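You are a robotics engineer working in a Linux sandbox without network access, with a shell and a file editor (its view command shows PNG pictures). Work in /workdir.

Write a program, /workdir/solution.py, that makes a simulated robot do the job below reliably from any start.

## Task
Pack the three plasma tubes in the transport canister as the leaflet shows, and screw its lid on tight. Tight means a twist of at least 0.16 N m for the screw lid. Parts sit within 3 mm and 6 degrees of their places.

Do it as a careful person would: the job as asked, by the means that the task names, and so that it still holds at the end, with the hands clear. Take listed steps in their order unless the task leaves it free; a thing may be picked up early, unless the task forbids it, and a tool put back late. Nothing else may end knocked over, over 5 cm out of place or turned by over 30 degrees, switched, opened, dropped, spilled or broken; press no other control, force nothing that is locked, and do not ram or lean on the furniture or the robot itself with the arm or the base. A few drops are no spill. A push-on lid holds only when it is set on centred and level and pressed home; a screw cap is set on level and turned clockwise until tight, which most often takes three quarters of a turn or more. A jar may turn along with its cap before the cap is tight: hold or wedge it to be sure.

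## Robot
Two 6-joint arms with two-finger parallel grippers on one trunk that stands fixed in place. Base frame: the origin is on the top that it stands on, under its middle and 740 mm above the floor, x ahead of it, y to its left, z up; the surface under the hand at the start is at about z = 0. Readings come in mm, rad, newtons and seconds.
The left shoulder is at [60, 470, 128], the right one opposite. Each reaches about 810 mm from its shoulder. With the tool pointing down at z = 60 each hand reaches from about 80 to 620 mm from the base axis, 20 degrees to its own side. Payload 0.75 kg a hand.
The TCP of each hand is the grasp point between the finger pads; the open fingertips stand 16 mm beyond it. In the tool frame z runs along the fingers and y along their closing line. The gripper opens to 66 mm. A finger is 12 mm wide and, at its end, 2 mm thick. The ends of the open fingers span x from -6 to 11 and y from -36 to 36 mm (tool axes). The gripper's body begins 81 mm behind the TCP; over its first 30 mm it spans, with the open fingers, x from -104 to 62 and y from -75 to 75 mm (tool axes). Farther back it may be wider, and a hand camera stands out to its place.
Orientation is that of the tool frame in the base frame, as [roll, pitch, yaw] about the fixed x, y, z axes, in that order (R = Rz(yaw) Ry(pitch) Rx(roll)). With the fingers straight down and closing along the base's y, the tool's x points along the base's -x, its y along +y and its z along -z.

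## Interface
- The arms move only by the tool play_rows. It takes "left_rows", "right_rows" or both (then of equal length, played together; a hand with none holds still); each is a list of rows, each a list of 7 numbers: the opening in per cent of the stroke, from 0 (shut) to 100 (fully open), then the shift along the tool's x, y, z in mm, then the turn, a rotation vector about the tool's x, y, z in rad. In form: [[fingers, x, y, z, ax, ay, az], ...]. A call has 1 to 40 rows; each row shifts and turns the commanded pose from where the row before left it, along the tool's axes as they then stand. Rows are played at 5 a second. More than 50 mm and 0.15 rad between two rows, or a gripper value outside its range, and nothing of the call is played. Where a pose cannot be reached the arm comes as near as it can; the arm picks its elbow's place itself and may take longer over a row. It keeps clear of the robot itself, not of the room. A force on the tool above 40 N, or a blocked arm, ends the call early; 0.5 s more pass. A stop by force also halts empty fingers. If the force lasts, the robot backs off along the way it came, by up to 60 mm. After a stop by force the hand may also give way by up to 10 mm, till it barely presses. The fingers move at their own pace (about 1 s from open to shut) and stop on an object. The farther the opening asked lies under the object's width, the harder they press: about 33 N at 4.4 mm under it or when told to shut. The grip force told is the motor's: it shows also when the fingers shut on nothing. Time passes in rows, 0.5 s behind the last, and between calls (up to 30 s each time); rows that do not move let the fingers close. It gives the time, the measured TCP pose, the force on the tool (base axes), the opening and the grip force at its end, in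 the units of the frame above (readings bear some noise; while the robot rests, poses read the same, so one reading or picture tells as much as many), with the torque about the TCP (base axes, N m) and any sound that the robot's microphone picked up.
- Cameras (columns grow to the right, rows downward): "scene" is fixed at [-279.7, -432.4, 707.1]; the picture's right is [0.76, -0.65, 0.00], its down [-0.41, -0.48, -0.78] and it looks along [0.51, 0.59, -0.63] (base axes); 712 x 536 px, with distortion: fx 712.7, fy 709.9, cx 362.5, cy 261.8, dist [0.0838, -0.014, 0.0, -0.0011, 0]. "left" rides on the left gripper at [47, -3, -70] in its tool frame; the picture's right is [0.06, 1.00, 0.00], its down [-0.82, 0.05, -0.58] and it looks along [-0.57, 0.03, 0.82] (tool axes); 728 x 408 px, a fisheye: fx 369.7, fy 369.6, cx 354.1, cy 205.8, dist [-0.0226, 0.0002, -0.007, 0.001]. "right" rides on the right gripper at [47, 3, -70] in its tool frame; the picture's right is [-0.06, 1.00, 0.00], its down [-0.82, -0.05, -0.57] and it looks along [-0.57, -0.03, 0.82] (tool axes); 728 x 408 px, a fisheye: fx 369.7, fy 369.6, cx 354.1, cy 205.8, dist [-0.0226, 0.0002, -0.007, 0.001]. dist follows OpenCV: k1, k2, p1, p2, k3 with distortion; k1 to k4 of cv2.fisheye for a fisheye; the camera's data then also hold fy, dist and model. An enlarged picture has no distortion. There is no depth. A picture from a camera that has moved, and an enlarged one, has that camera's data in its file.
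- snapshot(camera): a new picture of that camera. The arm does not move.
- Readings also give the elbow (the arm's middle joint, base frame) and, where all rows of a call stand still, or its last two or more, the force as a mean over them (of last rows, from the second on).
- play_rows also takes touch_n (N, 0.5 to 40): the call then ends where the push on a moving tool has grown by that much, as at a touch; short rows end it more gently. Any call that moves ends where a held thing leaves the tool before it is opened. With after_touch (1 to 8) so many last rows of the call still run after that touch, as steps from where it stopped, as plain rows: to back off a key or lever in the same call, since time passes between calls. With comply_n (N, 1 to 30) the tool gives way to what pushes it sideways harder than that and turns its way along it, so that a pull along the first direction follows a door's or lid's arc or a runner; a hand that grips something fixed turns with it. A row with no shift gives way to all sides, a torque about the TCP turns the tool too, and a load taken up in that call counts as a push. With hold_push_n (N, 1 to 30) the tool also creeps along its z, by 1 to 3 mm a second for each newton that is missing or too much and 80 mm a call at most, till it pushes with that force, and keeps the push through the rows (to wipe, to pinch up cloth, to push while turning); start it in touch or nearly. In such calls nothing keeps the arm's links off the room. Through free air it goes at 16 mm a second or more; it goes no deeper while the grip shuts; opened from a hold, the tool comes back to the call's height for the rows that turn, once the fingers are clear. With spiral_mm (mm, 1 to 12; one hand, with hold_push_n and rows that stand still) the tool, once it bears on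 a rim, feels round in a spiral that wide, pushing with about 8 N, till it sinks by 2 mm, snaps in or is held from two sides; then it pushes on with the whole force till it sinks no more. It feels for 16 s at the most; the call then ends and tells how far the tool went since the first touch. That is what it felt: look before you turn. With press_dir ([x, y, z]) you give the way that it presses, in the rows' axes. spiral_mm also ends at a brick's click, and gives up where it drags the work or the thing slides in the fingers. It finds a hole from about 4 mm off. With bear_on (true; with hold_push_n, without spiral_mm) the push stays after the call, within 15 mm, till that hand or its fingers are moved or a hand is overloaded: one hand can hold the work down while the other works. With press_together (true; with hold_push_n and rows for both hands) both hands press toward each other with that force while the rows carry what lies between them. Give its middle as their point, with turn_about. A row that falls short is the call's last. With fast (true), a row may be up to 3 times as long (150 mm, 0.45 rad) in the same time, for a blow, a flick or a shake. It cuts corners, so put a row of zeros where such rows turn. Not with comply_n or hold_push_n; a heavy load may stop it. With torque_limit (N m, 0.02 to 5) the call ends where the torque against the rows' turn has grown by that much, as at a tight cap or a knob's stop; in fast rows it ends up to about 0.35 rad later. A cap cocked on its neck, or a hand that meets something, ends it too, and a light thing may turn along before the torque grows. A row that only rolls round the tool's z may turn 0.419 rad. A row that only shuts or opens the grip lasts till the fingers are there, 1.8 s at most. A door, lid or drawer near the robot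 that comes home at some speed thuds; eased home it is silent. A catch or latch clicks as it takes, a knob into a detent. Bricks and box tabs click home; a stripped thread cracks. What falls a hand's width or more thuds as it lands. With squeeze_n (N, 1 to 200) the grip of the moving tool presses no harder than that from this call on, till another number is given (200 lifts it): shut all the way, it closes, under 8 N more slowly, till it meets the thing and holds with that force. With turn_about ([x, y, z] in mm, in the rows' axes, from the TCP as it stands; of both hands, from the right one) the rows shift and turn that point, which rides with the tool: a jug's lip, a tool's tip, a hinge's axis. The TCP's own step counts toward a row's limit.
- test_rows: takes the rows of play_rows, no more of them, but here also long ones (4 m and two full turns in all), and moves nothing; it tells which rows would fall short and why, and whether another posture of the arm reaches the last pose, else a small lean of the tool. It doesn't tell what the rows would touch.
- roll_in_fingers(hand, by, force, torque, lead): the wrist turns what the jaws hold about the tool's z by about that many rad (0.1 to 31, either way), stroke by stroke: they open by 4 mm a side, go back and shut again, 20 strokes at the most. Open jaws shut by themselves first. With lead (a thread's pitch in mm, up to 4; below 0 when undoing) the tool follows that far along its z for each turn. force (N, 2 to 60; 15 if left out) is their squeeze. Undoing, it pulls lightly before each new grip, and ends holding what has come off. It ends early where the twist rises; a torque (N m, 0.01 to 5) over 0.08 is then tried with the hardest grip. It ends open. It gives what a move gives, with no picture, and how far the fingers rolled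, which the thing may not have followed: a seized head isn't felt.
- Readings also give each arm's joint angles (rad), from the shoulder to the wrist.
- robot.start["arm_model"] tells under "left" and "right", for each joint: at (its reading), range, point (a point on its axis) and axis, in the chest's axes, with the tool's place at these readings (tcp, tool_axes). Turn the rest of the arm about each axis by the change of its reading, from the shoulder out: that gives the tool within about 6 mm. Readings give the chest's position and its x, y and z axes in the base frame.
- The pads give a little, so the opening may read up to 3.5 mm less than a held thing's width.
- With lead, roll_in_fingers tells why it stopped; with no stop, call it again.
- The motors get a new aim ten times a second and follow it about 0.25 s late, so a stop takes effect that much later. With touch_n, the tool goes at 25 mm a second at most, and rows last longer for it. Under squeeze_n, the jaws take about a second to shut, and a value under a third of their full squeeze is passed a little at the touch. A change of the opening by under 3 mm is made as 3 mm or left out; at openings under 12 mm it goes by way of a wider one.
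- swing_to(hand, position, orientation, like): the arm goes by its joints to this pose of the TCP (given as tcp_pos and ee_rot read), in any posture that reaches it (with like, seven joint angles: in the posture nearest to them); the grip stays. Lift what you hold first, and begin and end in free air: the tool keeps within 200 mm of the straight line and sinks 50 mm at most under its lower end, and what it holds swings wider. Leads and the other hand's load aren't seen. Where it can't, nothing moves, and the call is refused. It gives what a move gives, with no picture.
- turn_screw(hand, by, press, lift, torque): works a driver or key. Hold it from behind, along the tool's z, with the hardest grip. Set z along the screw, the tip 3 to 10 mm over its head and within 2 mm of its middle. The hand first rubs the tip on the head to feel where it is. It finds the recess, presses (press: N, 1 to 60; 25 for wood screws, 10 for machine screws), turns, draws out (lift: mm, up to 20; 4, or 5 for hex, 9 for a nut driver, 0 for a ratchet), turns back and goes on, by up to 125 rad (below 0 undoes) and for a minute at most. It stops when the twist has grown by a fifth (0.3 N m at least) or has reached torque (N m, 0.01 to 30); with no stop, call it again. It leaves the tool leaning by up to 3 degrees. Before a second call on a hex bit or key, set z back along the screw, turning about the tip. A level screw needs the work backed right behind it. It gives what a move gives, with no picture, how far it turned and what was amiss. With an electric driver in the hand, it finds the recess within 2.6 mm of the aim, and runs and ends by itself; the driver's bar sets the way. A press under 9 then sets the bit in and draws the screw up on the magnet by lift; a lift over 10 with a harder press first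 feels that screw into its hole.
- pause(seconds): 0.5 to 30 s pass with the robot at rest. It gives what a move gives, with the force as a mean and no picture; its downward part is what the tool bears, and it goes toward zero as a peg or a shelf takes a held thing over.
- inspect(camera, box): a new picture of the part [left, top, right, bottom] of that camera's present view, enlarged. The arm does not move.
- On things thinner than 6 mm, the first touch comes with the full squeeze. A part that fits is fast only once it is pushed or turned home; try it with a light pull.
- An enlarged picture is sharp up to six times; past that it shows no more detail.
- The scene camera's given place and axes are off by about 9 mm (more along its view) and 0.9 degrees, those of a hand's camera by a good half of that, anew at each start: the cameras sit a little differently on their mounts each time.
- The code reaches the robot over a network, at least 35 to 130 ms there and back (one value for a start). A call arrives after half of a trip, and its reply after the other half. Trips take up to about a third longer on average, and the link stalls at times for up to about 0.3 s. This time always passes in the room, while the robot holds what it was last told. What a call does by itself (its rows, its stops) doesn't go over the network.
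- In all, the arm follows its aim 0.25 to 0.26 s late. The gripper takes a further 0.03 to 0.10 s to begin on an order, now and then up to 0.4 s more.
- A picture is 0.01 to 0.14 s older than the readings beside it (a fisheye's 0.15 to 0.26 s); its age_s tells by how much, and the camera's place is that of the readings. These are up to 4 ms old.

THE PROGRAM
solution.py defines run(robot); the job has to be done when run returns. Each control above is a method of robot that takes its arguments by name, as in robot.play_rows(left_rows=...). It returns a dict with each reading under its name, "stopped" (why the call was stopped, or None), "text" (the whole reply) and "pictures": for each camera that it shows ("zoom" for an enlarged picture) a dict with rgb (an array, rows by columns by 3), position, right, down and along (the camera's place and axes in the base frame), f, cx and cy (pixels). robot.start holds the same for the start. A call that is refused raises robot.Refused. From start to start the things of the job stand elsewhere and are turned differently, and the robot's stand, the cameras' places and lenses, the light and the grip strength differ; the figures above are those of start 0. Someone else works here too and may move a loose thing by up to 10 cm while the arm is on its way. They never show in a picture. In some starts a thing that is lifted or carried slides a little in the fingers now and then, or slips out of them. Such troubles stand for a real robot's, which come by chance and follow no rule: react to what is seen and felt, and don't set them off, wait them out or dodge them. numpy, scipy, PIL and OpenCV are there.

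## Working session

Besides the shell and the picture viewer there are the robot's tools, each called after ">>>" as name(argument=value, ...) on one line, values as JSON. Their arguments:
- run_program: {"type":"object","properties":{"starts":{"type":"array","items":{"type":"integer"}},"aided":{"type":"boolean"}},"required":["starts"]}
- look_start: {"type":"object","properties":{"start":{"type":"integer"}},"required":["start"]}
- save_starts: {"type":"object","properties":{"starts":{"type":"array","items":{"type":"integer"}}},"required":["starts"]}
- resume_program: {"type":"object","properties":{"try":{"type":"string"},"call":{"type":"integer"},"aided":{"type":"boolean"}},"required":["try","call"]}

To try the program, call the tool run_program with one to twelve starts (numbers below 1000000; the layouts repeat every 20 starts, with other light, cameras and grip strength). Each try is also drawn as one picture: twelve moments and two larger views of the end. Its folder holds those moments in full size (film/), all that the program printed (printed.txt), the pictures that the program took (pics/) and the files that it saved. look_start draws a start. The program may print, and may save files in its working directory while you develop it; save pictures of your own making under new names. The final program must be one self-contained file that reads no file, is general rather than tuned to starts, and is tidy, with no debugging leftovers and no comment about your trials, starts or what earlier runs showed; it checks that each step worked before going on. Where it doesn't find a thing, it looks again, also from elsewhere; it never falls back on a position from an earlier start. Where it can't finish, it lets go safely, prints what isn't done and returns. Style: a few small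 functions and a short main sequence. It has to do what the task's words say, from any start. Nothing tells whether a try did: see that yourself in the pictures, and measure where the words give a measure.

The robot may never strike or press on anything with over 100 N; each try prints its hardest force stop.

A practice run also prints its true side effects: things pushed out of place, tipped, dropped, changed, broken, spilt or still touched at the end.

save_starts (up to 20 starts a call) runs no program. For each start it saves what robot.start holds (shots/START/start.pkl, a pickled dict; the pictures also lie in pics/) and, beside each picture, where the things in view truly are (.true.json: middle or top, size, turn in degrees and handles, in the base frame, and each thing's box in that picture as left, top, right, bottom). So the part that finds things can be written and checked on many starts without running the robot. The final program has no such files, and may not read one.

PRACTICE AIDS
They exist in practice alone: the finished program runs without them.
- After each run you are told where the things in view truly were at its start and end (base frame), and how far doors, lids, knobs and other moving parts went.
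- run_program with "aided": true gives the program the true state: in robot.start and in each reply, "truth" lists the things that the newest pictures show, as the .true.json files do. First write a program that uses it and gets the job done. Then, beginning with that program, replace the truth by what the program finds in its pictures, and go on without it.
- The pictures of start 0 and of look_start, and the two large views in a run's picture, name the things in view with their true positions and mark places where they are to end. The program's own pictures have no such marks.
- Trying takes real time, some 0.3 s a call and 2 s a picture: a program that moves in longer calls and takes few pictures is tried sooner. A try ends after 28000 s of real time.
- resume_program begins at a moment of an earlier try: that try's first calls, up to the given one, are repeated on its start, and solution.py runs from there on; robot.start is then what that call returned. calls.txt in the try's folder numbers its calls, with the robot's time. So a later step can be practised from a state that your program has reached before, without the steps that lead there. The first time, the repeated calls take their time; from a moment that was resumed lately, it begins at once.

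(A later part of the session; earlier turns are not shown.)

```bash
cd /workdir && cat dev/p5_arm.py
```

```text
# ---------------------------------------------------------------- arms

def finger_corners(gap, side):
    """The tip's near, far and outer corner and a point on the inner and the outer edge."""
    corners = np.array([[9, -0.1, TIP], [-0.9, -0.1, TIP], [9.1, 1.45, TIP], [-10.3, 2.5, -10], [14, 13.8, -10]])
    return (corners + Y * gap / 2) * [1, side, 1]


def finger_edges(eye, gap):
    lists = []
    for side in (1, -1):
        near, far, outer, inner_edge, outer_edge = finger_corners(gap, side)
        lists += [line(eye, 0.85 * near + 0.15 * far, 0.9 * far + 0.1 * near, side * Y, DARK, 10),
                  line(eye, 0.95 * far + 0.05 * inner_edge, inner_edge, side * Y, DARK, 12),
                  line(eye, 0.95 * outer + 0.05 * outer_edge, outer_edge, -side * Y - X, DARK, 12)]
    return joined(*lists)


def finger_hull(gap, side):
    near, far, outer, inner_edge, outer_edge = finger_corners(gap, side)
    return np.array([near, far, outer, far + 2.6 * (inner_edge - far), outer + 2.4 * (outer_edge - outer)])


def loft(*sections):
    """Points that fill a body given by its sections: z, the least and most x, the least and most y."""
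    slices = [row for a, b in zip(sections, sections[1:]) for row in np.linspace(a, b, abs(a[0] - b[0]) // 8 + 2)]
    return np.array([[x, y, z] for z, x0, x1, y0, y1 in slices
                     for x in np.linspace(x0, x1, int(x1 - x0) // 10 + 2)
                     for y in np.linspace(y0, y1, int(y1 - y0) // 12 + 2)])


FINGER = loft((16, -1, 9, 0, 3), (-10, -10, 14, 2, 14), (-50, -28, 28, 0, 26), (-81, -28, 28, 0, 26))
BODY = np.vstack([loft((-81, -30, 30, -75, 75), (-100, -30, 30, -75, 75)),
                  loft((-95, -102, -30, -21, 21), (-116, -111, -30, -21, 21), (-134, -73, -70, -21, 21)),
                  loft((-66, 40, 56, -18, 18), (-82, 30, 68, -18, 18), (-100, 30, 60, -18, 18))])


def hand_points(gap):
    finger = FINGER + Y * gap / 2
    return np.vstack([finger, finger * [1, -1, 1], BODY])


def holding(part, pitch=0.0):
    """A part's pose in the tool frame: gripped from its top, or across its middle (a tube: its cap) at a pitch."""
    axes = downward(0, pitch).T
    if pitch == 0:
        return pose([PAD_X, 0, TIP - part.depth + part.half], axes)
    return pose(np.array([PAD_X, 0, TIP - min(0.5 * part.radius, 0.3 * part.half)]) - axes[:, 2] * part.patch, axes)


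def squashed_foam(eye, closing, gap):
    """The outline of the foam when the fingers press it flat along their closing line."""
    scale = np.eye(3) + (gap / (2 * FOAM.radius) - 1) * np.outer(closing, closing)
    model = outline(inv(scale) @ eye, FOAM.profile, FOAM.tint, 120)
    return Edges(model.points @ scale, unit(model.normals @ inv(scale)), model.tints)


def find_in_fingers(view, part, tool, held, gap):
    """Fit a part that may have slid in the fingers or swung about their closing line."""
    model = partial(squashed_foam, closing=held[1, :3], gap=gap) if part is FOAM else part.edges
    shifts = np.array([x * tool[:3, 0] - drop * Z for x in np.arange(-5, 5.1, 0.5) for drop in range(-12, 12)])
    pads = pose([PAD_X, 0, TIP - 6])
    swung = [tool @ nudged(pads, np.r_[0, 0, 0, 0, swing, 0]) @ inv(pads) @ held for swing in range(-36, 37, 3)]
    guesses = sorted((best_shift(view, model, guess, shifts, 0.8) for guess in swung), key=lambda guess: -guess[1])
    fits = [fit(view, model, guess, 1.5, 3, 1) for guess in [tool @ held] + [guess for guess, _ in guesses[:4]]]
    return max(fits, key=lambda found: found.share - norm((found.pose - tool @ held)[:3, 3]) / 200)


class Arm:
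    """One arm with its load, and what has been learnt about its joint offsets, friction and camera."""

    def __init__(self, robot, name):
        self.robot, self.name, self.side = robot, name, SIDES[name]
        self.offsets = np.zeros(6)
        self.mount = camera_mount(self.side)
        self.lead = 1e-3 * np.array([[-5.0, -28, -9, -3, -5, -4], [5, 0, 8, 3, 5, 4]])
        self.opening = STROKE
        self.load = self.held = None
        self.note(robot.start)
        self.aim = self.q.copy()

    def note(self, reply):
        axes = Rotation.from_euler("xyz", reply[self.name + "_ee_rot"]).as_matrix()
        self.bend = 1 if reply[self.name + "_joint angles"][5] > 0 else -1
        self.q = joints_for(self.side, pose(reply[self.name + "_tcp_pos"], axes), self.bend)
        self.gap = reply[self.name + "_finger_gap"]
        self.torque = reply[self.name + "_wrist_torque"][2]

    def call(self, control, **arguments):
        """Use a control of the robot and note its readings. Fails if it is cut short or the load is lost."""
        try:
            reply = control(**arguments)
        except self.robot.Refused as refusal:
            raise Failed(f"the {self.name} arm refused: {refusal}") from None
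        self.note(reply)
        stopped = reply["stopped"] or "out of reach" in reply["text"]
        if stopped:
            self.aim = self.q.copy()
            self.note(self.robot.pause(seconds=2))
        if self.load and self.gap < self.load.part.radius:
            lost, self.load = self.load, None
            raise Failed(f"the {lost.part.name} has left the fingers")
        if stopped:
            raise Failed(f"the {self.name} arm was stopped")

    def pose(self, q=None):
        return tool_pose(self.side, (self.q if q is None else q) + self.offsets)

    def joints(self, frame, bend=None):
        return joints_for(self.side, frame, bend or self.bend) - self.offsets

    def heading(self, place):
        """The direction from the shoulder to a place."""
        return np.arctan2(*(place - shoulder(self.side))[1::-1])

    def load_pose(self):
        return self.pose() @ self.held

    # ---- moving

    def play(self, rows, **options):
        """Play rows, then rest."""
        rows = [[100 * self.opening / STROKE, *map(float, row)] for row in [*rows, *np.zeros((4, 6))]]
        for first in range(0, len(rows), 40):
            self.call(self.robot.play_rows, **{self.name + "_rows": rows[first:first + 40]}, **options)

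    def rows_to(self, aim):
        """Rows that take the commanded joints to these values."""
        for count in itertools.count(2):
            frames = [tool_pose(self.side, q) for q in np.linspace(self.aim, aim, count)]
            steps = [inv(a) @ b for a, b in zip(frames, frames[1:])]
            rows = [np.r_[step[:3, 3], turn_of(step[:3, :3])] for step in steps]
            if all(norm(row[:3]) < 45 and norm(row[3:]) < 0.135 for row in rows):
                self.aim = aim
                return rows

    def drive(self, path, free=True):
        """Go through joint values, leading each joint's command by what its friction takes."""
        rows, last, way = [], self.q.copy(), np.zeros(6, int)
        for q in path:
            moving = np.abs(q - last) > 0.001
            way = np.where(moving, np.sign(q - last), way).astype(int)
            last = np.where(moving, q, last)
            rows += self.rows_to(np.where(moving, q + np.where(way > 0, self.lead[1], self.lead[0]), self.aim))
        self.play(rows)
        for joint in np.flatnonzero(way * free):
            end = int(way[joint] > 0)
            change = 0.6 * np.clip(self.aim[joint] - self.q[joint] - self.lead[end, joint], -0.03, 0.03)
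            self.lead[end, joint] += change
            self.lead[1 - end, joint] += 0.5 * change * (joint != 1)

    def sweep(self, goal):
        """Go straight to joint values. Rows cannot lead through a straight wrist, so that bit is swung."""
        start = self.q.copy()
        if start[4] * goal[4] < 0:
            near, far = (start + (goal - start) * np.clip((bent - start[4]) / (goal[4] - start[4]), 0, 1)
                         for bent in (0.3 * self.bend, -0.3 * self.bend))
            self.sweep(near)
            frame = tool_pose(self.side, far)
            self.call(self.robot.swing_to, hand=self.name, position=frame[:3, 3].tolist(),
                      orientation=Rotation.from_matrix(frame[:3, :3]).as_euler("xyz").tolist(),
                      like=np.insert(far, 2, 0).tolist())
            start = self.aim = far
        self.drive(np.linspace(start, goal, int(np.abs((goal - start) * [2, 2, 2, 1, 1, 1]).max() / 0.12) + 2)[1:])

    def move(self, goal, step=25.0, free=True):
        """Go to a pose in a straight line. It is not free if the hand may touch something."""
        start = self.pose()
        swing, shift = turn_of(start[:3, :3].T @ goal[:3, :3]), goal[:3, 3] - start[:3, 3]
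        count = int(max(norm(shift) / step, norm(swing) / 0.1)) + 1
        self.drive([self.joints(pose(start[:3, 3] + t * shift, start[:3, :3] @ turn(t * swing)))
                    for t in np.arange(1, count + 1) / count], free)

    def settle(self, goal, tolerance=0.7):
        """Move to a pose and correct what the soft joints leave."""
        for _ in range(4):
            self.move(goal)
            if norm((self.pose() - goal)[:3, 3] * [1, 1, 0.6]) < tolerance:
                break

    def press(self, frames, force):
        """Go through poses while pushing down: the soft joints are aimed beyond them by what gives the force."""
        levers = np.array([(self.pose(self.q + dq) - self.pose())[2, 3] for dq in 1e-5 * np.eye(6)]) / 1e-2
        extra, lead = -force * levers / STIFFNESS, self.lead.mean(0)
        if force:
            lead[1:3] = np.where(extra > 0, self.lead[1], self.lead[0])[1:3]
        self.play([row for frame in frames for row in self.rows_to(self.joints(frame) + lead + extra)])

    def relax(self):
        self.press([self.pose()], 0)

    def roll_to(self, joint):
        """Roll the wrist alone."""
        self.play(self.rows_to(np.r_[self.aim[:5], joint]))

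    def grip(self, squeeze):
        self.opening = 0.0
        self.play([], squeeze_n=squeeze)

    def open(self, opening=STROKE):
        self.load, self.opening = None, opening
        if abs(self.gap - opening) > 2:
            self.play([])

    # ---- looking

    def picture(self, centre, radius):
        """An enlarged picture of a ball given in the tool frame."""
        lens = self.robot.start["pictures"][self.name]
        p = apply(inv(self.mount), centre)
        u, v = np.array([lens["cx"], lens["cy"]]) + lens["f"] * angle(p, Z) * unit(p[:2])
        half = max(lens["f"] * np.arctan(radius / norm(p)), 55)
        height, width = lens["rgb"].shape[:2]
        u, v = np.clip(u, 0, width), np.clip(v, 0, height)
        tall = max(min(0.6 * half, v, height - v), 16)
        box = [max(u - half, 0), max(v - tall, 0), min(u + half, width), min(v + tall, height)]
        return self.robot.inspect(camera=self.name, box=[int(b) for b in box])["pictures"]["zoom"]

    def look(self, centre, radius):
        """A view of a ball given in the base frame."""
        picture = self.picture(apply(inv(self.pose()), centre), radius)
        view = View(picture, self.pose() @ self.mount)
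        for side in (1, -1):
            view.hide(apply(self.pose(), finger_hull(self.gap, side)))
        return view

    def find_mount(self):
        """Find where the camera sits from where it sees the open fingers."""
        given = camera_mount(self.side)
        view = View(self.picture(np.array([0, 0, 12.0]), 52), given)
        model = partial(finger_edges, gap=self.gap)
        shifts = np.mgrid[-11:11.1, -11:11.1, -18:18.1:2].reshape(3, -1).T @ view.axes.T
        found = fit(view, model, best_shift(view, model, pose(), shifts, 0.8)[0], 2, 0.1, 0.3)
        if found.share < 0.7:
            raise Failed(f"the {self.name} camera does not see its fingers")
        self.mount = inv(found.pose) @ given

    def calibrate(self, sightings):
        """Find the joint offsets that make sightings (joints, canister in the tool frame) agree; gives its pose."""
        def unknowns(x):
            return x[:6] * DEG, nudged(pose(Z * TIP), np.r_[0, 0, 0, x[9:]]) @ pose(-Z * TIP)

        def misfit(x):
            offsets, twist = unknowns(x)
            seen = np.array([tool_pose(self.side, q + offsets) @ twist @ held for q, held in sightings])
            return np.r_[x[:6] / [1, 0.7, 0.7, 3, 2.5, 1.5], (x[8] - CANISTER.half) / 1.5, x[9:] / 0.4,
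                         (seen[:, :3, 3] - x[6:9]).ravel() / 0.4, seen[:, :2, 2].ravel() / (0.2 * DEG)]
        best = least_squares(misfit, np.zeros(12))
        if np.abs(best.fun[10:]).max() > 6:
            raise Failed("the views of the canister do not agree")
        self.offsets, twist = unknowns(best.x)
        return pose(best.x[6:9]), twist
```

```bash
cd /workdir && cat dev/p6_bench.py
```

```text
# ---------------------------------------------------------------- the bench: what lies where, and room to move

Solid = namedtuple("Solid", "pose radius half")
Plan = namedtuple("Plan", "cost frames bend")
YAWS = np.arange(24) * np.pi / 12
SAFE_HEIGHT = 118.0                        # over everything on the table but the lid on the canister
BOARD_HEIGHT = 14.0
VANTAGES = [(80, 230, 0, -0.2), (110, 90, 0, -0.1), (190, 300, np.pi / 2, -0.3), (200, 150, 0, 0.15)]
REACH = 525.0                              # from a shoulder, for a tool that points down over the canister


def post(low, high, radius):
    low, high = np.array(low, float), np.array(high, float)
    return Solid(pose((low + high) / 2, turn_onto(Z, high - low)), radius, norm(high - low) / 2)


STAND = [post([0, 0, 0], [0, 0, 80], 46), post([-15, 0, 80], [-130, 0, 440], 24)]
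STAND += [post([60, y, 0], [60, y, top], radius) for y in (470, -470) for radius, top in ((105, 22), (66, 175))]


def gap_to(solid, points):
    local = apply(inv(solid.pose), points)
    return np.maximum(norm(local[..., :2], axis=-1) - solid.radius, np.abs(local[..., 2]) - solid.half)


def corners(solid):
    return apply(solid.pose, surface([(solid.radius, z) for z in np.linspace(-solid.half, solid.half, 9)], 24))


def gap_to_robot(points):
    """How far points are from the room that the arms leave round their feet and the stand."""
    feet = [norm(points - [60, y, 30], axis=1).min() - 132 for y in (470, -470)]
    return min(*feet, *(gap_to(solid, points).min() - 10 for solid in STAND[:2]))


def gap_to_leaflet(points):
    """How far points are before the slope on which the leaflet can stand at the nearest."""
    return np.min(0.8 * (235 - points[:, 0]) + 0.6 * points[:, 2])


def in_reach(places, margin=0.0):
    """Whether both hands can work over the canister at these places, clear of the stand and the leaflet."""
    far = np.max([norm((places - shoulder(side))[..., :2], axis=-1) for side in (1, -1)], 0)
    return (far < REACH - margin) & (places[..., 0] > 100 + margin) & (places[..., 0] < 220 - margin)


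class Thing:
    """A part of the job: the ways in which it may lie about, and its pose while that is known."""

    def __init__(self, side, *lies):
        self.side, self.lies, self.lie, self.pose = side, lies, lies[0], None

    @property
    def part(self):
        return self.lie.part

    @property
    def place(self):
        return self.pose[:3, 3]

    def note(self, frame):
        """Note a pose that was seen; what can only stand upright is taken to do so."""
        patch = self.part.patch * Z
        self.pose = pose(apply(frame, patch) - patch) if len(self.lie.axes) == 1 else frame


class Bench:
    """The arms and the things on the table."""

    def __init__(self, robot):
        self.left, self.right = Arm(robot, "left"), Arm(robot, "right")
        self.canister, self.lid = Thing(1, LOOSE_CANISTER), Thing(1, LOOSE_LID)
        self.pad, self.foam = Thing(-1, LOOSE_PAD), Thing(-1, LOOSE_FOAM)
        self.tubes = [Thing(-1, TUBE_IN_RACK, FALLEN_TUBE) for _ in range(3)]
        self.things = [self.canister, *self.tubes, self.pad, self.foam, self.lid]
        self.rack, self.covered = [], np.zeros(TABLE.shape[:2], bool)
        self.packed, self.holes = [], pose()
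        self.visited, self.shunned = pose(), []    # the last pose gone to, and those after which a step failed

    def arms(self, side):
        """Both arms, the one on that side first."""
        return [self.left, self.right][::-1 if side > 0 else 1]

    def filled(self):
        """How many of the foam's holes hold a tube."""
        return sum(tube in self.packed for tube in self.tubes)

    def contents(self, canister):
        """What stands out of the canister when it has that pose."""
        if self.foam not in self.packed or canister is None:
            return []
        rim = canister[:3, 3] + CANISTER.half * Z
        return [post(rim, rim + 8 * Z, 22.5)] + [post(rim, rim + 39 * Z, 20)] * (self.filled() > 0)

    def solids(self, but=None, rack=True):
        """What is in the way, apart from a thing that is being dealt with."""
        mates = [self.canister, self.lid] if but is self.lid and but.lie is LID_ON_CANISTER else [but]
        things = [Solid(thing.pose, thing.part.radius, thing.part.half) for thing in self.things
                  if thing.pose is not None and thing not in mates]
        return things + self.contents(self.canister.pose) * (self.canister not in mates) + self.rack * rack + STAND

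    # ---- room

    def floor(self, points):
        """The height of the table or a board under points."""
        i, j = np.moveaxis(np.clip((points - TABLE[0, 0])[..., :2] / 2, 0, np.array(TABLE.shape[:2]) - 1), -1, 0)
        return BOARD_HEIGHT * self.covered[i.astype(int), j.astype(int)]

    def rate(self, arm, frames, bend, opening, but):
        """The cost of working in these poses: it grows near joint limits, other things and earlier failures."""
        joints = np.array([arm.joints(frame, bend) for frame in frames])
        ease = min(map(slack, joints))
        if ease < 0 or np.abs(joints - joints[0]).max() > 1.5:
            return np.inf
        points = np.vstack([apply(frame, hand_points(opening)) for frame in frames])
        room = min((gap_to(solid, points).min() for solid in self.solids(but)
                    if gap_to(solid, frames[0][:3, 3]) < 220), default=np.inf)
        room = min(room, gap_to_robot(points))
        if min(room, points[:, 2].min()) < -1:
            return np.inf
        return (4 * np.exp(-room / 5) + min(np.exp(-(points[:, 2] - self.floor(points)).min() / 3), 4)
                + min(np.exp(-gap_to_leaflet(points) / 15), 4) + np.exp(-ease / 0.15)
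                + 0.1 * np.abs(joints[0] - arm.q)[3:].sum() + (bend < 0)
                + sum(np.exp(-norm((frames[0] - old) * [1, 1, 1, 0.015]) / 0.6) for old in self.shunned))

    def choose(self, arm, options, opening, but=None):
        """The cheapest of some options, each a list of poses that belong together."""
        return min((Plan(self.rate(arm, frames, bend, opening, but), frames, bend)
                    for frames in options for bend in (1, -1)), key=lambda plan: plan.cost)

    def free_place(self, thing, near, allowed):
        """The nearest of the allowed places where a thing can stand on the bare table."""
        room = 2 * np.minimum(cv2.distanceTransform((~self.covered).astype(np.uint8), cv2.DIST_L2, 5), 100)
        for solid in self.solids(thing):
            room = np.minimum(room, gap_to(solid, TABLE + 20 * Z) - 25)
        cost = norm((TABLE - near)[..., :2], axis=-1) + 10 * np.maximum(thing.part.size + 4 - room, 0)
        return TABLE[allowed][np.argmin(cost[allowed])]

    # ---- travelling

    def travel(self, arm, goal, bend=1):
        """Go to a pose by way of a height at which the hand and its load pass over everything."""
        points = np.vstack([hand_points(arm.gap)[::5]] + ([arm.load.part.hull(arm.held)] if arm.load else []))
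        safe = max([SAFE_HEIGHT] + [solid.pose[2, 3] + solid.half + 10 for solid in self.solids()[:-len(STAND)]])
        routes = []
        for height in range(130, 330, 10):
            ends = [shifted(frame, Z * max(height - frame[2, 3], 0)) for frame in (arm.pose(), goal)]
            path = np.linspace(arm.joints(ends[0]), arm.joints(ends[1], bend), 15)
            swept = np.vstack([apply(arm.pose(q), points) for q in path])
            room = min(swept[:, 2].min() - safe, gap_to_leaflet(swept), gap_to_robot(swept) - 5)
            routes.append((min(room, 0) - height / 50, ends[0], path[-1]))
        _, above, joints = max(routes, key=lambda route: route[0])
        if norm(above - arm.pose()) > 1:
            arm.move(above)
        arm.sweep(joints)
        if norm((goal - arm.pose())[:3, 3]) > 5:
            arm.move(goal)

    def park(self, arm):
        goal = pose([190, -380 * arm.side, 240], downward(0))
        if norm(goal - arm.pose()) > 30:
            self.travel(arm, goal)

    def go(self, arm, goal, bend=1):
        """Travel, with the other arm out of the way."""
        self.visited = goal
        self.park(self.arms(-arm.side)[0])
        self.travel(arm, goal, bend)

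    def go_best(self, arm, options, opening, purpose, but=None):
        """Go to the first pose of the best option, and give all its poses."""
        plan = self.choose(arm, options, opening, but)
        if plan.cost == np.inf:
            raise Failed(f"the {arm.name} hand has no room to {purpose}")
        self.go(arm, plan.frames[0], plan.bend)
        return plan.frames

    # ---- looking

    def look(self, arm, centre, radius, but=None):
        """A view of a ball, without what the load and nearer things hide of it."""
        view = arm.look(centre, radius)
        for solid in self.solids(but):
            if norm((solid.pose[:3, 3] - view.eye)[:2]) < norm((centre - view.eye)[:2]) and gap_to(solid, centre) > 15:
                view.hide(corners(solid))
        if arm.load:
            view.hide(arm.load.part.hull(arm.load_pose()))
        return view

    def refine(self, view, thing, part, guess):
        """Fit a thing's edges, but for those that its contents hide."""
        for solid in self.contents(guess) if thing is self.canister else []:
            view.hide(corners(solid))
        return right_way_up(view, part, refine(view, part, guess))

    def track(self, arm, thing, reach=20):
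        """Look at a thing that is about where it was, and note its pose. Fails if it is not there."""
        view = self.look(arm, thing.place, thing.part.size + reach, thing)
        guess, _ = best_shift(view, thing.part.edges, thing.pose, grid(reach, 1.5, (-4, 0, 4)))
        found = self.refine(view, thing, thing.part, guess)
        if found.share < 0.55 or found.visible < 0.35:
            thing.pose = None
            raise Failed(f"the {thing.part.name} is not where it was")
        thing.note(found.pose)
        return found.pose

    def examine(self, arm, thing, lie, spot, yaws, reach=24):
        """Take a closer look at a spot, and note the thing's pose if it lies there."""
        options = [[viewpoint(spot, yaw, pitch)] for yaw in yaws for pitch in (0, -0.3)]
        plan = self.choose(arm, options, STROKE)
        if plan.cost < np.inf:
            self.go(arm, plan.frames[0], plan.bend)
            view = self.look(arm, spot, lie.part.size + reach, thing)
            found = self.refine(view, thing, lie.part, scan(view, lie, spot, reach))
            height = apply(found.pose, lie.part.patch * Z)[2]
            if found.share > 0.62 and found.visible > 0.45 and abs(height - lie.height) < 0.7 * reach:
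                thing.lie = lie
                thing.note(found.pose)

    def overview(self, arm, vantage):
        x, y, yaw, pitch = vantage
        self.go(arm, pose([x, -y * arm.side, 250], downward(yaw * arm.side, pitch)))
        return arm.look(np.array([150, -0.8 * y * arm.side, 0]), 330)

    def hide_known(self, view):
        for solid in self.solids(rack=False):
            view.hide(corners(solid), 2)

    def find(self, things, arms=None, reach=24):
        """Search the table with an empty hand, from one vantage point after the other."""
        for number, vantage in enumerate(VANTAGES):
            for arm in [arm for arm in arms or self.arms(things[0].side) if not arm.load]:
                if all(thing.pose is not None for thing in things):
                    return
                arm.open()
                view = self.overview(arm, vantage)
                for thing, lie in [(thing, lie) for thing in things for lie in thing.lies]:
                    self.hide_known(view)
                    for spot in spots(view, lie)[:2 + number] if thing.pose is None else []:
                        yaws = arm.heading(spot) + arm.side * (-0.6, 0.6, -1.8, 1.8)[number] + np.array([-0.6, 0, 0.6])
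                        if thing.pose is None:
                            self.examine(arm, thing, lie, spot, yaws, reach)
        missing = [thing.part.name for thing in things if thing.pose is None]
        if missing:
            raise Failed("not found: " + ", ".join(missing))


def viewpoint(place, yaw, pitch, height=150):
    """A pose of the tool from which its camera sees a place well."""
    axes = downward(yaw, pitch)
    start = place + 30 * axes[:, 0]
    return pose(start + axes[:, 2] * (max(height, place[2] + 75) - start[2]) / axes[2, 2], axes)
```

```bash
cd /workdir && cat dev/p7_handle.py
```

```text
# ---------------------------------------------------------------- getting ready

def retry(step, bench, *arguments, times=8):
    """Do a step; where it fails, say so and do it again from the state it left, in another way if there is one."""
    bench.shunned = []
    for _ in range(times - 1):
        try:
            return step(bench, *arguments)
        except Failed as problem:
            print(f"{problem}; trying again")
            bench.shunned.append(bench.visited)
    return step(bench, *arguments)


def find_mount(bench, arm, vantages):
    x, y, yaw, pitch = next(vantages)
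    bench.travel(arm, pose([x, -y * arm.side, 250], downward(yaw * arm.side, pitch)))
    arm.find_mount()


def calibrate(bench, arm):
    """Look at the canister from several sides and make the arm's model agree with that; gives its place."""
    canister, sightings = bench.canister, []
    canister.pose = None
    bench.find([canister], [arm], reach=56)
    for yaw, pitch in (0, -0.3), (-0.9, -0.3), (-1.5, 0), (0.9, -0.3), (0, -0.6), (0.5, 0), (-0.5, -0.55):
        frame = viewpoint(canister.place + 10 * Z, arm.heading(canister.place) + arm.side * yaw, pitch, 140)
        if bench.rate(arm, [frame], 1, STROKE, None) < np.inf:
            bench.go(arm, frame)
            sightings.append((arm.q.copy(), inv(arm.pose()) @ bench.track(arm, canister, 16 if sightings else 36)))
            canister.pose, twist = arm.calibrate(sightings)
    if len(sightings) < 3:
        raise Failed(f"the {arm.name} hand gets too few views of the canister")
    arm.mount = twist @ arm.mount
    return canister.place


def agree(bench, places):
    """Correct the first joints, so that both arms see the canister in the same place."""
    if norm(places[0] - places[1]) < 30:
        bench.canister.note(pose(np.mean(places, 0)))
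        for arm, place in zip(bench.arms(1), places):
            arm.offsets[0] += arm.side * (arm.heading(bench.canister.place) - arm.heading(place))


def survey(bench):
    """Calibrate both arms, and find the parts, the rack and the boards."""
    for arm in bench.left, bench.right:
        retry(find_mount, bench, arm, iter(VANTAGES), times=len(VANTAGES))
    agree(bench, [retry(calibrate, bench, arm, times=4) for arm in bench.arms(1)])
    for arm in bench.arms(-1):
        bench.find([thing for thing in bench.things if thing.side == arm.side])
        view = bench.overview(arm, VANTAGES[0])
        bench.hide_known(view)
        bench.covered |= boards(view) & (TABLE[..., 1] * arm.side < 40)
    bench.rack = [post(tube.place * [1, 1, 0], tube.place * [1, 1, 0] + 38 * Z, 25)
                  for tube in bench.tubes if tube.part is RACKED_TUBE]


# ---------------------------------------------------------------- picking up and putting down

def standoff(part, held):
    """The shift back along the fingers that brings their tips clear of a part."""
    return pose(-Z * (TIP + 8 - part.hull(held)[:, 2].min()))


def approach(part, frame, held):
    """The poses for gripping a part: to look from, to start from, to grip in and to lift to."""
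    grip = frame @ inv(held)
    start = grip @ standoff(part, held)
    return [start @ pose([12, 0, -25]), start, grip, shifted(grip, 60 * Z)]


def grasp(bench, arm, thing, held, plan):
    arm.open(thing.part.opening)
    bench.go(arm, plan.frames[0], plan.bend)
    close_on(bench, arm, thing, held, plan)


def close_on(bench, arm, thing, held, plan):
    """Look at a thing once more, and shut the fingers on it."""
    part, before = thing.part, thing.pose
    bench.track(arm, thing)
    if angle(before[:3, 2], thing.pose[:3, 2]) > 12 * DEG or norm(before[:3, 3] - thing.place) > 15:
        raise Failed(f"the {part.name} lies differently")
    _, start, grip, _ = approach(part, realigned(plan.frames[2] @ held, thing.pose), held)
    arm.settle(start)
    arm.move(grip, 8, free=False)
    arm.grip(part.squeeze)
    if not 1.2 * part.radius < arm.gap < 2 * part.radius + 4:
        let_go(arm, part, held)
        raise Failed(f"the fingers missed the {part.name}")


def let_go(arm, part, held):
    """Open the fingers and draw them back. If the canister's mouth keeps them from opening, lift them out first."""
    arm.open(part.opening)
    for _ in range(4):
        if arm.gap < min(part.opening, 2 * CANISTER.radius) - 3:
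            arm.open(arm.gap - 4)
            arm.move(shifted(arm.pose(), 3 * Z), free=False)
            arm.open(part.opening)
    arm.move(arm.pose() @ standoff(part, held) @ pose(-5 * Z), 12, free=False)


def pry(arm):
    """Rock the lid just above its board, in case it sticks on the board's ring."""
    foot = arm.load_pose() @ pose(-LID.half * Z)
    hand = inv(foot) @ arm.pose()
    for tilt in (0, 0), (13, 0), (-13, 0), (0, 13), (0, -13), (0, 0):
        arm.move(shifted(nudged(foot, np.r_[0, 0, 0, tilt, 0]) @ hand, 8 * Z), free=False)


def take(bench, arm, thing, held, plan):
    """Grip a thing and lift it a little."""
    grasp(bench, arm, thing, held, plan)
    frame, arm.load, arm.held, thing.pose = thing.pose, thing, held, None
    if thing.part is LID and LID.foot(frame) > 5 and frame[2, 2] > 0.95:
        pry(arm)
    if thing.part is RACKED_TUBE:
        thing.lie, thing.lies = FALLEN_TUBE, (FALLEN_TUBE,)
        arm.move(arm.pose() @ pose(-20 * Z), 6, free=False)
    arm.move(shifted(arm.pose(), 18 * Z), 8, free=False)


def check_load(arm):
    """See how the load sits in the fingers."""
    part = arm.load.part
    view = arm.look(arm.load_pose()[:3, 3], part.size + 14)
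    found = find_in_fingers(view, part, arm.pose(), arm.held, arm.gap)
    if found.share > 0.6:
        arm.held = realigned(arm.held, inv(arm.pose()) @ found.pose)
    return found.share > 0.6


def ways_to_stand(part, place, arm, held):
    """The options for putting a load on the table: upright if it can be, else on its side."""
    tilt = 0 if held[2, 2] < 0.3 and part is not TUBE else np.pi / 2 * np.sign(held[0, 2])
    axes = turn(-Y * tilt)
    frames = [pose(place, turn(Z * yaw) @ axes) for yaw in YAWS]
    frames = [shifted(frame, -part.foot(frame) * Z) @ inv(held) for frame in frames]
    return [[shifted(frame, 30 * Z), frame, frame @ standoff(part, held)] for frame in frames]


def stand(arm):
    """Lower the load onto the table and let go of it."""
    thing = arm.load
    check_load(arm)
    arm.move(shifted(arm.pose(), -thing.part.foot(arm.load_pose()) * Z), 5, free=False)
    thing.note(arm.load_pose())
    let_go(arm, thing.part, arm.held)


def put_down(bench, arm, place):
    thing = arm.load
    options = ways_to_stand(thing.part, place, arm, arm.held)
    bench.go_best(arm, options, thing.part.opening, f"put the {thing.part.name} down")
    stand(arm)


def plan_grasp(bench, arms, thing, pitches, next_options):
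    """The arm, hold and plan for the best grasp after which one of next_options(arm, held) is possible."""
    best = None, None, Plan(np.inf, None, 1)
    for arm in arms:
        for pitch in pitches:
            held = holding(thing.part, pitch * DEG)
            options = [approach(thing.part, thing.pose @ spin(yaw), held) for yaw in YAWS]
            plan = bench.choose(arm, options, thing.part.opening, thing)
            if plan.cost < best[2].cost:
                cost = plan.cost + bench.choose(arm, next_options(arm, held), thing.part.opening, thing).cost
                best = min(best, (arm, held, plan._replace(cost=cost + abs(pitch) / 40)), key=lambda way: way[2].cost)
        if best[0]:
            break
    return best


def spare_place(bench, thing, near):
    """A free place near another where the nearer arm can turn a thing over."""
    out = norm((TABLE - shoulder(-np.sign(near[1])))[..., :2], axis=-1)
    return bench.free_place(thing, near, (out > 230) & (out < 420) & (TABLE[..., 0] > 70) & (TABLE[..., 0] < 230))


def turn_up(bench, thing):
    """Pick a thing up and set it down again, nearer to upright."""
    place = spare_place(bench, thing, thing.place)
    for pitches in (0, 15, -15, 30, -30, 45, -45, 60, -60), (120, -120, 135, -135, 150, -150):
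        arm, held, plan = plan_grasp(bench, bench.arms(-thing.place[1]), thing, pitches,
                                     partial(ways_to_stand, thing.part, place))
        if arm:
            take(bench, arm, thing, held, plan)
            return put_down(bench, arm, place)
    raise Failed(f"no hand gets at the {thing.part.name}")


def fetch(bench, thing):
    """Get a thing into a hand so that it can go into or onto the canister; gives the arm."""
    for _ in range(4):
        for arm in bench.arms(1):
            if arm.load is thing:
                return arm
        bench.find([thing])
        pitches = (30, 45, 60) if thing.part is TUBE else (0,)
        arm, held, plan = plan_grasp(bench, bench.arms(-thing.place[1]), thing, pitches,
                                     partial(ways_in, bench, thing))
        if arm:
            take(bench, arm, thing, held, plan)
            return arm
        turn_up(bench, thing)
    raise Failed(f"the {thing.part.name} does not stay upright")


def ready_canister(bench):
    """Make sure that the canister's place is known, and move it to where both hands can work over it."""
    canister = bench.canister
    for arm in bench.arms(1):
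        if arm.load is canister:
            stand(arm)
    bench.find([canister])
    if not in_reach(canister.place):
        goal = pose(bench.free_place(canister, canister.place, in_reach(TABLE, 12)) + CANISTER.half * Z)
        held = holding(CANISTER)
        options = [approach(CANISTER, canister.pose @ spin(yaw), held) + [goal @ spin(yaw) @ inv(held)] for yaw in YAWS]
        plans = [(bench.choose(arm, options, STROKE, canister), arm) for arm in bench.arms(1) if not arm.load]
        plan, arm = min(plans, key=lambda pair: pair[0].cost)
        if plan.cost == np.inf:
            return
        take(bench, arm, canister, held, plan)
        arm.move(shifted(plan.frames[-1], 18 * Z), 10)
        stand(arm)
```

```bash
cd /workdir && cat dev/p8_pack.py dev/main.py dev/build.sh dev/debug.py
```

```text
# ---------------------------------------------------------------- packing

HOMES = {PAD.name: PAD_HOME, FOAM.name: FOAM_HOME, TUBE.name: TUBE_HOME}
LOWEST_TIPS = {PAD.name: 64, FOAM.name: 68, TUBE.name: 103}      # clear of the rim and of the other tubes
TIGHT = 0.36                               # N m: twice what is asked, to be safe from the wrist's friction
WOUND_BACK = 2.6                           # the wrist's roll at the start of a stroke on the lid


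def inside(bench, thing, height):
    """The point at a height over the canister's foot, on the line along which a thing goes in."""
    point = bench.canister.place + (height - CANISTER.half) * Z
    if thing in bench.tubes:
        point += apply(bench.holes, HOLES[bench.filled() - (thing in bench.packed)]) * [1, 1, 0]
    return point


def entry_height(bench, thing):
    return FOAM_HOME + FOAM.half if thing in bench.tubes else 2 * CANISTER.half


def ways_in(bench, thing, arm, held):
    """The options for bringing a thing in: the poses to look at the canister from, and at the entry."""
    part, entry, options = thing.part, inside(bench, thing, entry_height(bench, thing)), []
    for yaw in [arm.heading(entry) + WOUND_BACK] if thing is bench.lid else YAWS:
        frame = pose(entry + part.half * Z, turn(Z * yaw)) @ inv(held)
        for side in 1, -1:
            beside = pose(entry, frame[:3, :3]) @ pose(Y * side * max(3.8 * part.radius, 60))
            options.append([beside @ pose(Z * (SAFE_HEIGHT - part.foot(beside @ held)) / frame[2, 2]), frame])
    return options


def see_holes(bench, arm):
    """Find how the foam in the canister is turned."""
    foam = shifted(bench.holes, inside(bench, bench.foam, FOAM_HOME))
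    view = bench.look(arm, inside(bench, bench.foam, 85), 45, bench.canister)
    bench.holes = pose(axes=spun(view, foam, bench.filled())[:3, :3])


def second_look(bench, arm, frame):
    """Look at the canister from its other side too, where the camera errs the other way."""
    first = bench.canister.place
    if bench.rate(arm, [frame], arm.bend, arm.gap, bench.canister) < 5:
        arm.move(frame)
        bench.track(arm, bench.canister)
        if norm(bench.canister.place - first) < 10:
            bench.canister.note(pose((bench.canister.place + first) / 2))


def bring_over(bench, arm):
    """Bring the load to just over its entry, by what the camera sees of it and of the canister.

    Gives the tool's pose as a function of the height of the load's foot.
    """
    thing, holes = arm.load, bench.holes
    options = ways_in(bench, thing, arm, arm.held)
    beside, frame = bench.go_best(arm, options, arm.gap, f"bring the {thing.part.name} in", bench.canister)
    axes = (frame @ arm.held)[:3, :3]
    if not check_load(arm):
        raise Failed(f"the {thing.part.name} is not seen in the fingers")
    bench.track(arm, bench.canister)
    if thing is bench.lid:
        second_look(bench, arm, beside @ pose(-2 * Y * (inv(frame) @ beside)[1, 3]))
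    if thing in bench.tubes:
        see_holes(bench, arm)
        if angle(holes[:3, 0], bench.holes[:3, 0]) > 15 * DEG:
            raise Failed("the foam insert has turned")

    def at(foot):
        return pose(inside(bench, thing, foot + thing.part.half), axes) @ inv(arm.held)
    entry = entry_height(bench, thing)
    arm.move(at(SAFE_HEIGHT))
    arm.move(at(entry + 14))
    arm.settle(at(entry + 4))
    return at


def lower(arm, goal):
    """Lower the load; if it catches on the way, lift it again."""
    start = arm.pose()
    for above in sorted({max((start - goal)[2, 3] - 12, 0), 0}, reverse=True):
        arm.move(shifted(goal, above * Z), 4, free=False)
        if (arm.pose() - goal)[2, 3] > above + 3:
            arm.move(shifted(start, 10 * Z), 8, free=False)
            raise Failed(f"the {arm.load.part.name} caught on the way in")


def insert(bench, arm):
    """Put the load in as deep as the fingers can go, and let it slide the rest of the way."""
    thing, at = arm.load, bring_over(bench, arm)
    tips = apply(at(0), hand_points(arm.gap))[:, 2].min() - inside(bench, thing, 0)[2]
    lower(arm, at(max(LOWEST_TIPS[thing.part.name] - tips, HOMES[thing.part.name] - thing.part.half)))
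    let_go(arm, thing.part, arm.held)
    bench.packed.append(thing)


def pad_excess(bench, arm):
    """How far over its place the pad's yellow ends on the canister's far wall; None if there is none."""
    view = bench.look(arm, bench.canister.place, 55, bench.canister)
    away = np.arctan2(*(bench.canister.place - view.eye)[1::-1]) + np.linspace(-0.5, 0.5, 9)
    heights = np.arange(10, 80.0)
    wall = np.array([inside(bench, bench.pad, height) + 23 * around(away) for height in heights])
    yellow = np.median(np.nan_to_num(view.tint_at(wall, YELLOW)), 1)
    fall = yellow[:-6] - yellow[6:]
    return heights[np.argmax(fall)] + 3 - PAD_HOME - PAD.half if fall.max() > 0.15 else None


def top_excess(bench, arm, thing):
    """How far over its place the foam or the last tube stands; None if it is not there."""
    view, part = bench.look(arm, inside(bench, thing, 90), 50, bench.canister), thing.part
    guess = pose(inside(bench, thing, HOMES[part.name]))

    def top(eye):
        model = outline(eye, part.profile, part.tint, 90)
        return only(model, model.points[:, 2] > 22)
    best, score = best_shift(view, top, guess, grid(1, 1, np.arange(-5, 45, 0.5)), 1.2)
    return (fit(view, top, best, 0.5, 0.5).pose - guess)[2, 3] if score > 0.3 else None


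def excess(bench, thing):
    """Look into the canister, again from elsewhere if need be: how far over its place does a thing stand?"""
    bench.find([bench.canister])
    place = inside(bench, thing, 45 if thing is bench.pad else 75)
    pitches = (0.1,) if thing is bench.pad else (-0.45, -0.3)
    for turns, arm in itertools.product([(0, -0.3, 0.3, -0.9, 0.9), (-0.6, 0.6, -1.3, 1.3)], bench.arms(thing.side)):
        facing = np.arctan2(*(bench.canister.place - place)[1::-1]) if thing in bench.tubes else arm.heading(place)
        plan = bench.choose(arm, [[viewpoint(place, facing + yaw, pitch)] for yaw in turns for pitch in pitches], STROKE)
        if plan.cost < np.inf:
            arm.open()
            bench.go(arm, plan.frames[0], plan.bend)
            bench.track(arm, bench.canister)
            high = pad_excess(bench, arm) if thing is bench.pad else top_excess(bench, arm, thing)
            if thing is bench.foam:
                see_holes(bench, arm)
            if high is not None:
                return high
    return None


def push_home(bench, thing, high):
    """Push a thing that stands too high down with the shut fingers, gently and while it gives way."""
    arm = bench.arms(thing.side)[0]
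    top = inside(bench, thing, HOMES[thing.part.name] + thing.part.half + high + TIP)
    frames = [pose(top, downward(yaw)) @ pose(-PAD_X * X) for yaw in YAWS]
    arm.grip(5)
    bench.go_best(arm, [[shifted(frame, 12 * Z), frame] for frame in frames], 0, "push", bench.canister)
    start = arm.pose()
    for depth in np.arange(12, high + 20, 8):
        goal = shifted(start, -min(depth, high + 12) * Z)
        arm.move(goal, 4, free=False)
        if (arm.pose() - goal)[2, 3] > 5:
            break
    arm.move(start, free=False)


def pack(bench, thing):
    """Put a thing in the canister, and see that it sits in its place."""
    if thing not in bench.packed:
        ready_canister(bench)
        insert(bench, fetch(bench, thing))
    high = excess(bench, thing)
    if high is None or high > 40:
        bench.packed.remove(thing)
        thing.lies += {PAD.name: (PAD_ON_RIM,), FOAM.name: (FOAM_ON_RIM,)}.get(thing.part.name, ())
        raise Failed(f"the {thing.part.name} is not in the canister")
    if high > 2.5 and thing is not bench.pad:     # the foam will push the pad down
        push_home(bench, thing, high)
        raise Failed(f"the {thing.part.name} stood {high:.0f} mm too high")


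# ---------------------------------------------------------------- the lid

def stroke(bench, arm, held, middle, sweep):
    """Turn the lid clockwise while pressing it down, and let go of it."""
    axes = realigned(arm.pose() @ held, pose())[:3, :3]
    try:
        arm.press([pose(middle - THREAD * a * Z, turn(-Z * a) @ axes) @ inv(held)
                   for a in np.linspace(0, sweep, int(sweep / 0.12))], 12)
    finally:
        bench.lid.note(arm.pose() @ held)
        arm.relax()
        let_go(arm, LID, held)


def set_lid_on(bench):
    """Set the lid on the canister, and start it on its thread."""
    lid = bench.lid
    if lid.lie is not LID_ON_CANISTER:
        ready_canister(bench)
        arm = fetch(bench, lid)
        lower(arm, bring_over(bench, arm)(LID_SET_ON - LID.half + 1))
        lid.lie, lid.lies = LID_ON_CANISTER, (LID_ON_CANISTER,)
        stroke(bench, arm, arm.held, inside(bench, lid, LID_SET_ON), 5.4)


def screw_on(bench, sweep):
    """Take a new grip on the lid with the wrist wound back, and turn it further."""
    lid, held = bench.lid, holding(LID)
    bench.find([lid])
    for arm in bench.arms(1):
        frames = approach(LID, lid.pose @ spin(arm.heading(lid.place) + min(WOUND_BACK, sweep / 2)), held)
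        plan = bench.choose(arm, [frames[:3]], STROKE, lid)
        if plan.cost < np.inf:
            grasp(bench, arm, lid, held, plan)
            return stroke(bench, arm, held, lid.place, sweep)
    raise Failed("no hand gets at the lid on the canister")


def side_hold(lid, yaw):
    """The poses for holding the canister from the side, under the lid's rim: to look from, start from and grip in."""
    axes = downward(yaw, -57 * DEG)
    grip = pose(lid.place + (18 - LID_HOME) * Z, axes) @ pose([-PAD_X, 0, -10])
    return [shifted(grip @ pose(-55 * Z), 30 * Z), grip @ pose(-40 * Z), grip]


def plan_tightening(bench, held):
    """The best way for one hand to hold the canister while the other twists the lid from above."""
    lid, ways = bench.lid, []
    for holder, twister in bench.arms(1), bench.arms(-1):
        for yaw in holder.heading(lid.place) + np.linspace(-0.9, 0.9, 13):
            hold = bench.choose(holder, [side_hold(lid, yaw)], STROKE, lid)
            twist = bench.choose(twister, [approach(LID, lid.pose @ spin(yaw - np.pi), held)[:3]], STROKE, lid)
            ways.append((hold.cost + twist.cost + 2 * abs(yaw - holder.heading(lid.place)), holder, hold, twister, twist, yaw))
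    cost, *way = min(ways, key=lambda way: way[0])
    if cost == np.inf:
        raise Failed("there is no room to hold the canister")
    return way


def twist_tight(arm):
    """Turn the gripped lid in short strokes till the wrist's torque shows that it is tight; gives that torque."""
    steps = arm.aim[5] + arm.side * np.linspace(-0.125, 0.125, 13)
    arm.open()
    arm.roll_to(steps[0] - 0.05 * arm.side)
    arm.roll_to(steps[0])
    idle, peaks = arm.torque, []
    while len(peaks) < 60:
        arm.grip(LID.squeeze)
        peaks.append(0)
        for joint in steps[1:]:
            arm.roll_to(joint)
            peaks[-1] = max(peaks[-1], arm.torque - idle)
            if peaks[-1] > TIGHT:
                break
        arm.roll_to(arm.q[5])
        arm.open()
        if peaks[-1] > TIGHT or sum(peak > 0.7 * TIGHT for peak in peaks) > 3:     # or the fingers slip
            return peaks[-1]
        arm.roll_to(steps[0])
    raise Failed("the lid does not get tight")


def tighten(bench):
    """Hold the canister with one hand and twist the lid tight with the other."""
    lid, held = bench.lid, holding(LID._replace(depth=14))
    bench.find([lid])
    holder, hold, twister, twist, yaw = plan_tightening(bench, held)
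    aside = shifted(twist.frames[0], 90 * around(yaw))
    holder.open()
    twister.open()
    bench.go(holder, hold.frames[0], hold.bend)
    bench.track(holder, lid)
    _, start, grip = side_hold(lid, yaw)
    holder.settle(start)
    try:
        holder.move(grip, 8, free=False)
        holder.grip(LID.squeeze)
        if holder.gap < 1.7 * CANISTER.radius:
            raise Failed("the fingers missed the canister")
        holder.press([holder.pose()], 3)
        bench.travel(twister, aside, twist.bend)
        try:
            twister.move(twist.frames[0])
            close_on(bench, twister, lid, held, twist)
            return twist_tight(twister)
        finally:
            let_go(twister, LID, held)
            twister.move(aside)
            bench.park(twister)
    finally:
        holder.relax()
        holder.open()
        holder.move(start, 12, free=False)
        holder.move(hold.frames[0])


def check_lid(bench):
    """See that the lid sits level and all the way down."""
    lid, arm = bench.lid, bench.right
    bench.find([lid])
    options = [[viewpoint(lid.place, arm.heading(lid.place) + yaw, -0.4)] for yaw in np.arange(-1, 1.1, 0.5)]
    bench.go_best(arm, options, STROKE, "look at the lid")
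    seen = bench.track(arm, lid)
    if seen[2, 3] > LID_HOME + 4 or angle(seen[:3, 2], Z) > 5 * DEG:
        raise Failed("the lid is not screwed down level")


def clear_hands(bench):
    """Put down whatever is still held, and take both hands away."""
    for arm in bench.arms(-1):
        if arm.load:
            put_down(bench, arm, spare_place(bench, arm.load, arm.load_pose()[:3, 3]))
        arm.open()
        bench.park(arm)


# ---------------------------------------------------------------- the job

def run(robot):
    bench = Bench(robot)
    steps = [("find the parts", survey),
             ("put the pad in", pack, bench.pad),
             ("put the foam insert in", pack, bench.foam),
             *((f"put tube {number} in", pack, tube) for number, tube in enumerate(bench.tubes, 1)),
             ("set the lid on", set_lid_on),
             ("screw the lid further", screw_on, 5.4),
             ("screw the lid down", screw_on, 2.4),
             ("tighten the lid", tighten),
             ("check the lid", check_lid)]
    try:
        while steps:
            _, step, *arguments = steps[0]
            retry(step, bench, *arguments)
            steps.pop(0)
        print("The canister is packed and its lid is tight.")
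    except Failed as problem:
        print(f"Stopped: {problem}. Not done: " + "; ".join(step[0] for step in steps) + ".")
    try:
        retry(clear_hands, bench)
    except Failed as problem:
        print(f"The hands are not clear: {problem}.")
#!/bin/bash
# build.sh main.py [final]
cd /workdir
if [ "$2" = final ]; then cat dev/p[0-9]_*.py $1 > solution.py; else cat dev/p[0-9]_*.py $1 dev/debug.py > solution.py; fi
python3 -m py_compile solution.py && wc -l solution.py


# ---- development logging
import pickle, time
np.set_printoptions(precision=2, suppress=True, linewidth=200)
LOG, TEXT, STATE, MOVES = [], [], {'n': 0}, []
def say(*a):
    TEXT.append(f"[{STATE['n']} p{len(LOG)-1} t{STATE.get('t',0):.0f}] " + " ".join(f"{x:.2f}" if isinstance(x, (float, np.floating)) else str(x) for x in a))
_print = print
def print(*a):
    say('PRINT', *a); _print(*a)
class Spy:
    def __init__(s, robot):
        s._r, s.start, s.Refused = robot, robot.start, robot.Refused
        STATE['truth'] = robot.start.get('truth')
    def __getattr__(s, name):
        def call(**kw):
            STATE['n'] += 1
            r = getattr(s._r, name)(**kw)
            if r.get('truth') and r.get('pictures'): STATE['truth'] = r['truth']
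            if 'time_s' in r: STATE['read'] = {k: v for k, v in r.items() if k not in ('pictures', 'truth')}; STATE['t'] = r['time_s']
            if 'out of reach' in r['text']: say('SHORT', [l[:230] for l in r['text'].split('\n') if 'out of reach' in l])
            if r.get('stopped'): say('STOPPED', name, r['stopped'][:200])
            snd = [l[:160] for l in r['text'].split('\n') if l.strip() and not l.startswith(('left', 'right', 'time_s', 'chest', 'stop')) and name not in ('inspect', 'snapshot')]
            if snd and name != 'swing_to': say('TEXT', snd)
            if name in ('inspect', 'snapshot'):
                p = dict(list(r['pictures'].values())[0]); p['jpg'] = cv2.imencode('.jpg', p.pop('rgb')[:, :, ::-1], [1, 95, cv2.IMWRITE_JPEG_SAMPLING_FACTOR, cv2.IMWRITE_JPEG_SAMPLING_FACTOR_444])[1].tobytes()
                LOG.append(dict(n=STATE['n'], cam=kw['camera'], pic=p, truth=r.get('truth'), read=STATE.get('read'), fits=[], step=STATE.get('step')))
            return r
        return call
def fp(T): return 'None' if T is None else f"{np.round(T[:3,3],1)} ax{np.round(T[:3,2],2)}"
def tru(name, near=None):
    T = [t for t in STATE['truth'] or [] if name.split()[0] in t['name'] and 'board' not in t['name'] and 'leaflet' not in t['name']]
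    if near is not None: T.sort(key=lambda t: np.linalg.norm(np.array(t['centre'][:2]) - near[:2]))
    return f"T{T[0]['centre']} t{T[0]['tilt']} y{T[0]['yaw']}" if T else ''
def wrap(owner, name, after=None, before=None):
    old = getattr(owner, name) if owner else globals()[name]
    def new(*a, **k):
        if before: before(*a, **k)
        r = old(*a, **k)
        if after: after(r, *a, **k)
        return r
    setattr(owner, name, new) if owner else globals().__setitem__(name, new)
def _looked(v, self, *a):
    v.entry = LOG[-1]; v.entry['view'] = dict(eye=v.eye, axes=v.axes)
    LOG[-1].update(tool=self.pose(), mount=self.mount.copy(), gap=self.gap, q=self.q.copy(), offsets=self.offsets.copy(), args=a)
wrap(Arm, 'look', _looked)
def _fitted(r, view, model, *a, **k):
    e = getattr(view, 'entry', LOG[-1])
    e['fits'].append((view.project(apply(r.pose, model(apply(inv(r.pose), view.eye)).points)).astype(np.float32), r.share))
    e['hidden'] = np.packbits(view.hidden[::4, ::4]); STATE['fit'] = r
wrap(None, 'fit', _fitted)
def _rwu(r, view, part, found):
    getattr(view, 'entry', LOG[-1])['fits'].append((view.project(apply(r.pose, part.edges(apply(inv(r.pose), view.eye)).points)).astype(np.float32), r.share))
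    say('  see', part.name, fp(r.pose), r.share, r.visible, 'FLIP' * (r is not found), tru(part.name, r.pose[:3, 3]))
wrap(None, 'right_way_up', _rwu)
wrap(Arm, 'find_mount', lambda r, a: say('mount', a.name, STATE['fit'].share))
wrap(None, 'calibrate', lambda r, b, a: say('calib', a.name, a.offsets / DEG, b.canister.place))
wrap(None, 'check_load', lambda r, a: say('  load', fp(a.held), STATE['fit'].share, STATE['fit'].visible, 'gap', a.gap))
wrap(None, 'close_on', lambda r, b, a, t, h, p: say('  gripped', a.name, t.part.name, 'gap', a.gap, 'cost', p.cost, 'bend', p.bend, 'off', (inv(t.pose) @ a.pose() @ h)[:3, 3], 'q', a.q))
wrap(None, 'lower', lambda r, a, g: say('  lowered', (a.pose() - g)[:3, 3], STATE['read'][a.name + '_ft_force']), lambda a, g: say('  hover', (a.pose() - g)[:3, 3]))
wrap(None, 'excess', lambda r, b, t: say('  excess', t.part.name, r, tru(t.part.name, inside(b, t, 50))))
wrap(None, 'see_holes', lambda r, b, a: say('  holes', np.degrees(np.arctan2(b.holes[1, 0], b.holes[0, 0]))))
wrap(None, 'stand', lambda r, a: say('  stood'))
wrap(None, 'pry', lambda r, a: say('  pried'))
wrap(None, 'plan_tightening', lambda r, *a: say('  tightening', r[0].name, r[1].cost, r[1].bend, r[3].cost, r[4] - r[0].heading(a[0].lid.place)))
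wrap(None, 'twist_tight', lambda r, a: say('  twist', r, STATE.pop('tz')))
wrap(Arm, 'roll_to', lambda r, a, j: STATE.setdefault('tz', []).append(a.torque))
def _step(step, *a, **k):
    STATE['step'] = step.__name__; say('STEP', *(x.part.name for x in a if isinstance(x, Thing)), *[n for n, f in globals().items() if f is step][:1])
wrap(None, 'retry', None, _step)
def _played(r, self, rows, **k):
    n = self.name; R = STATE['read']
    MOVES.append(dict(n=STATE['n'], arm=n, aim=self.aim.copy(), q=self.q.copy(), at=self.pose()[:3, 3], F=R[n+'_ft_force'], T=R[n+'_wrist_torque'], gap=self.gap))
wrap(Arm, 'play', _played)
_run = run
def run(robot):
    t0 = time.time()
    try:
        _run(Spy(robot))
    except Exception:
        import traceback; say(traceback.format_exc()); _print('CRASH', traceback.format_exc()[-400:])
    say('END real', time.time() - t0)
    pickle.dump(LOG, open('log.pkl', 'wb')); pickle.dump(MOVES, open('moves.pkl', 'wb')); open('say.txt', 'w').write("\n".join(TEXT) + "\n")
wrap(None, 'agree', lambda r, b, p: say('agree', p[0] - p[1], b.left.offsets[0] / DEG, b.right.offsets[0] / DEG))
```

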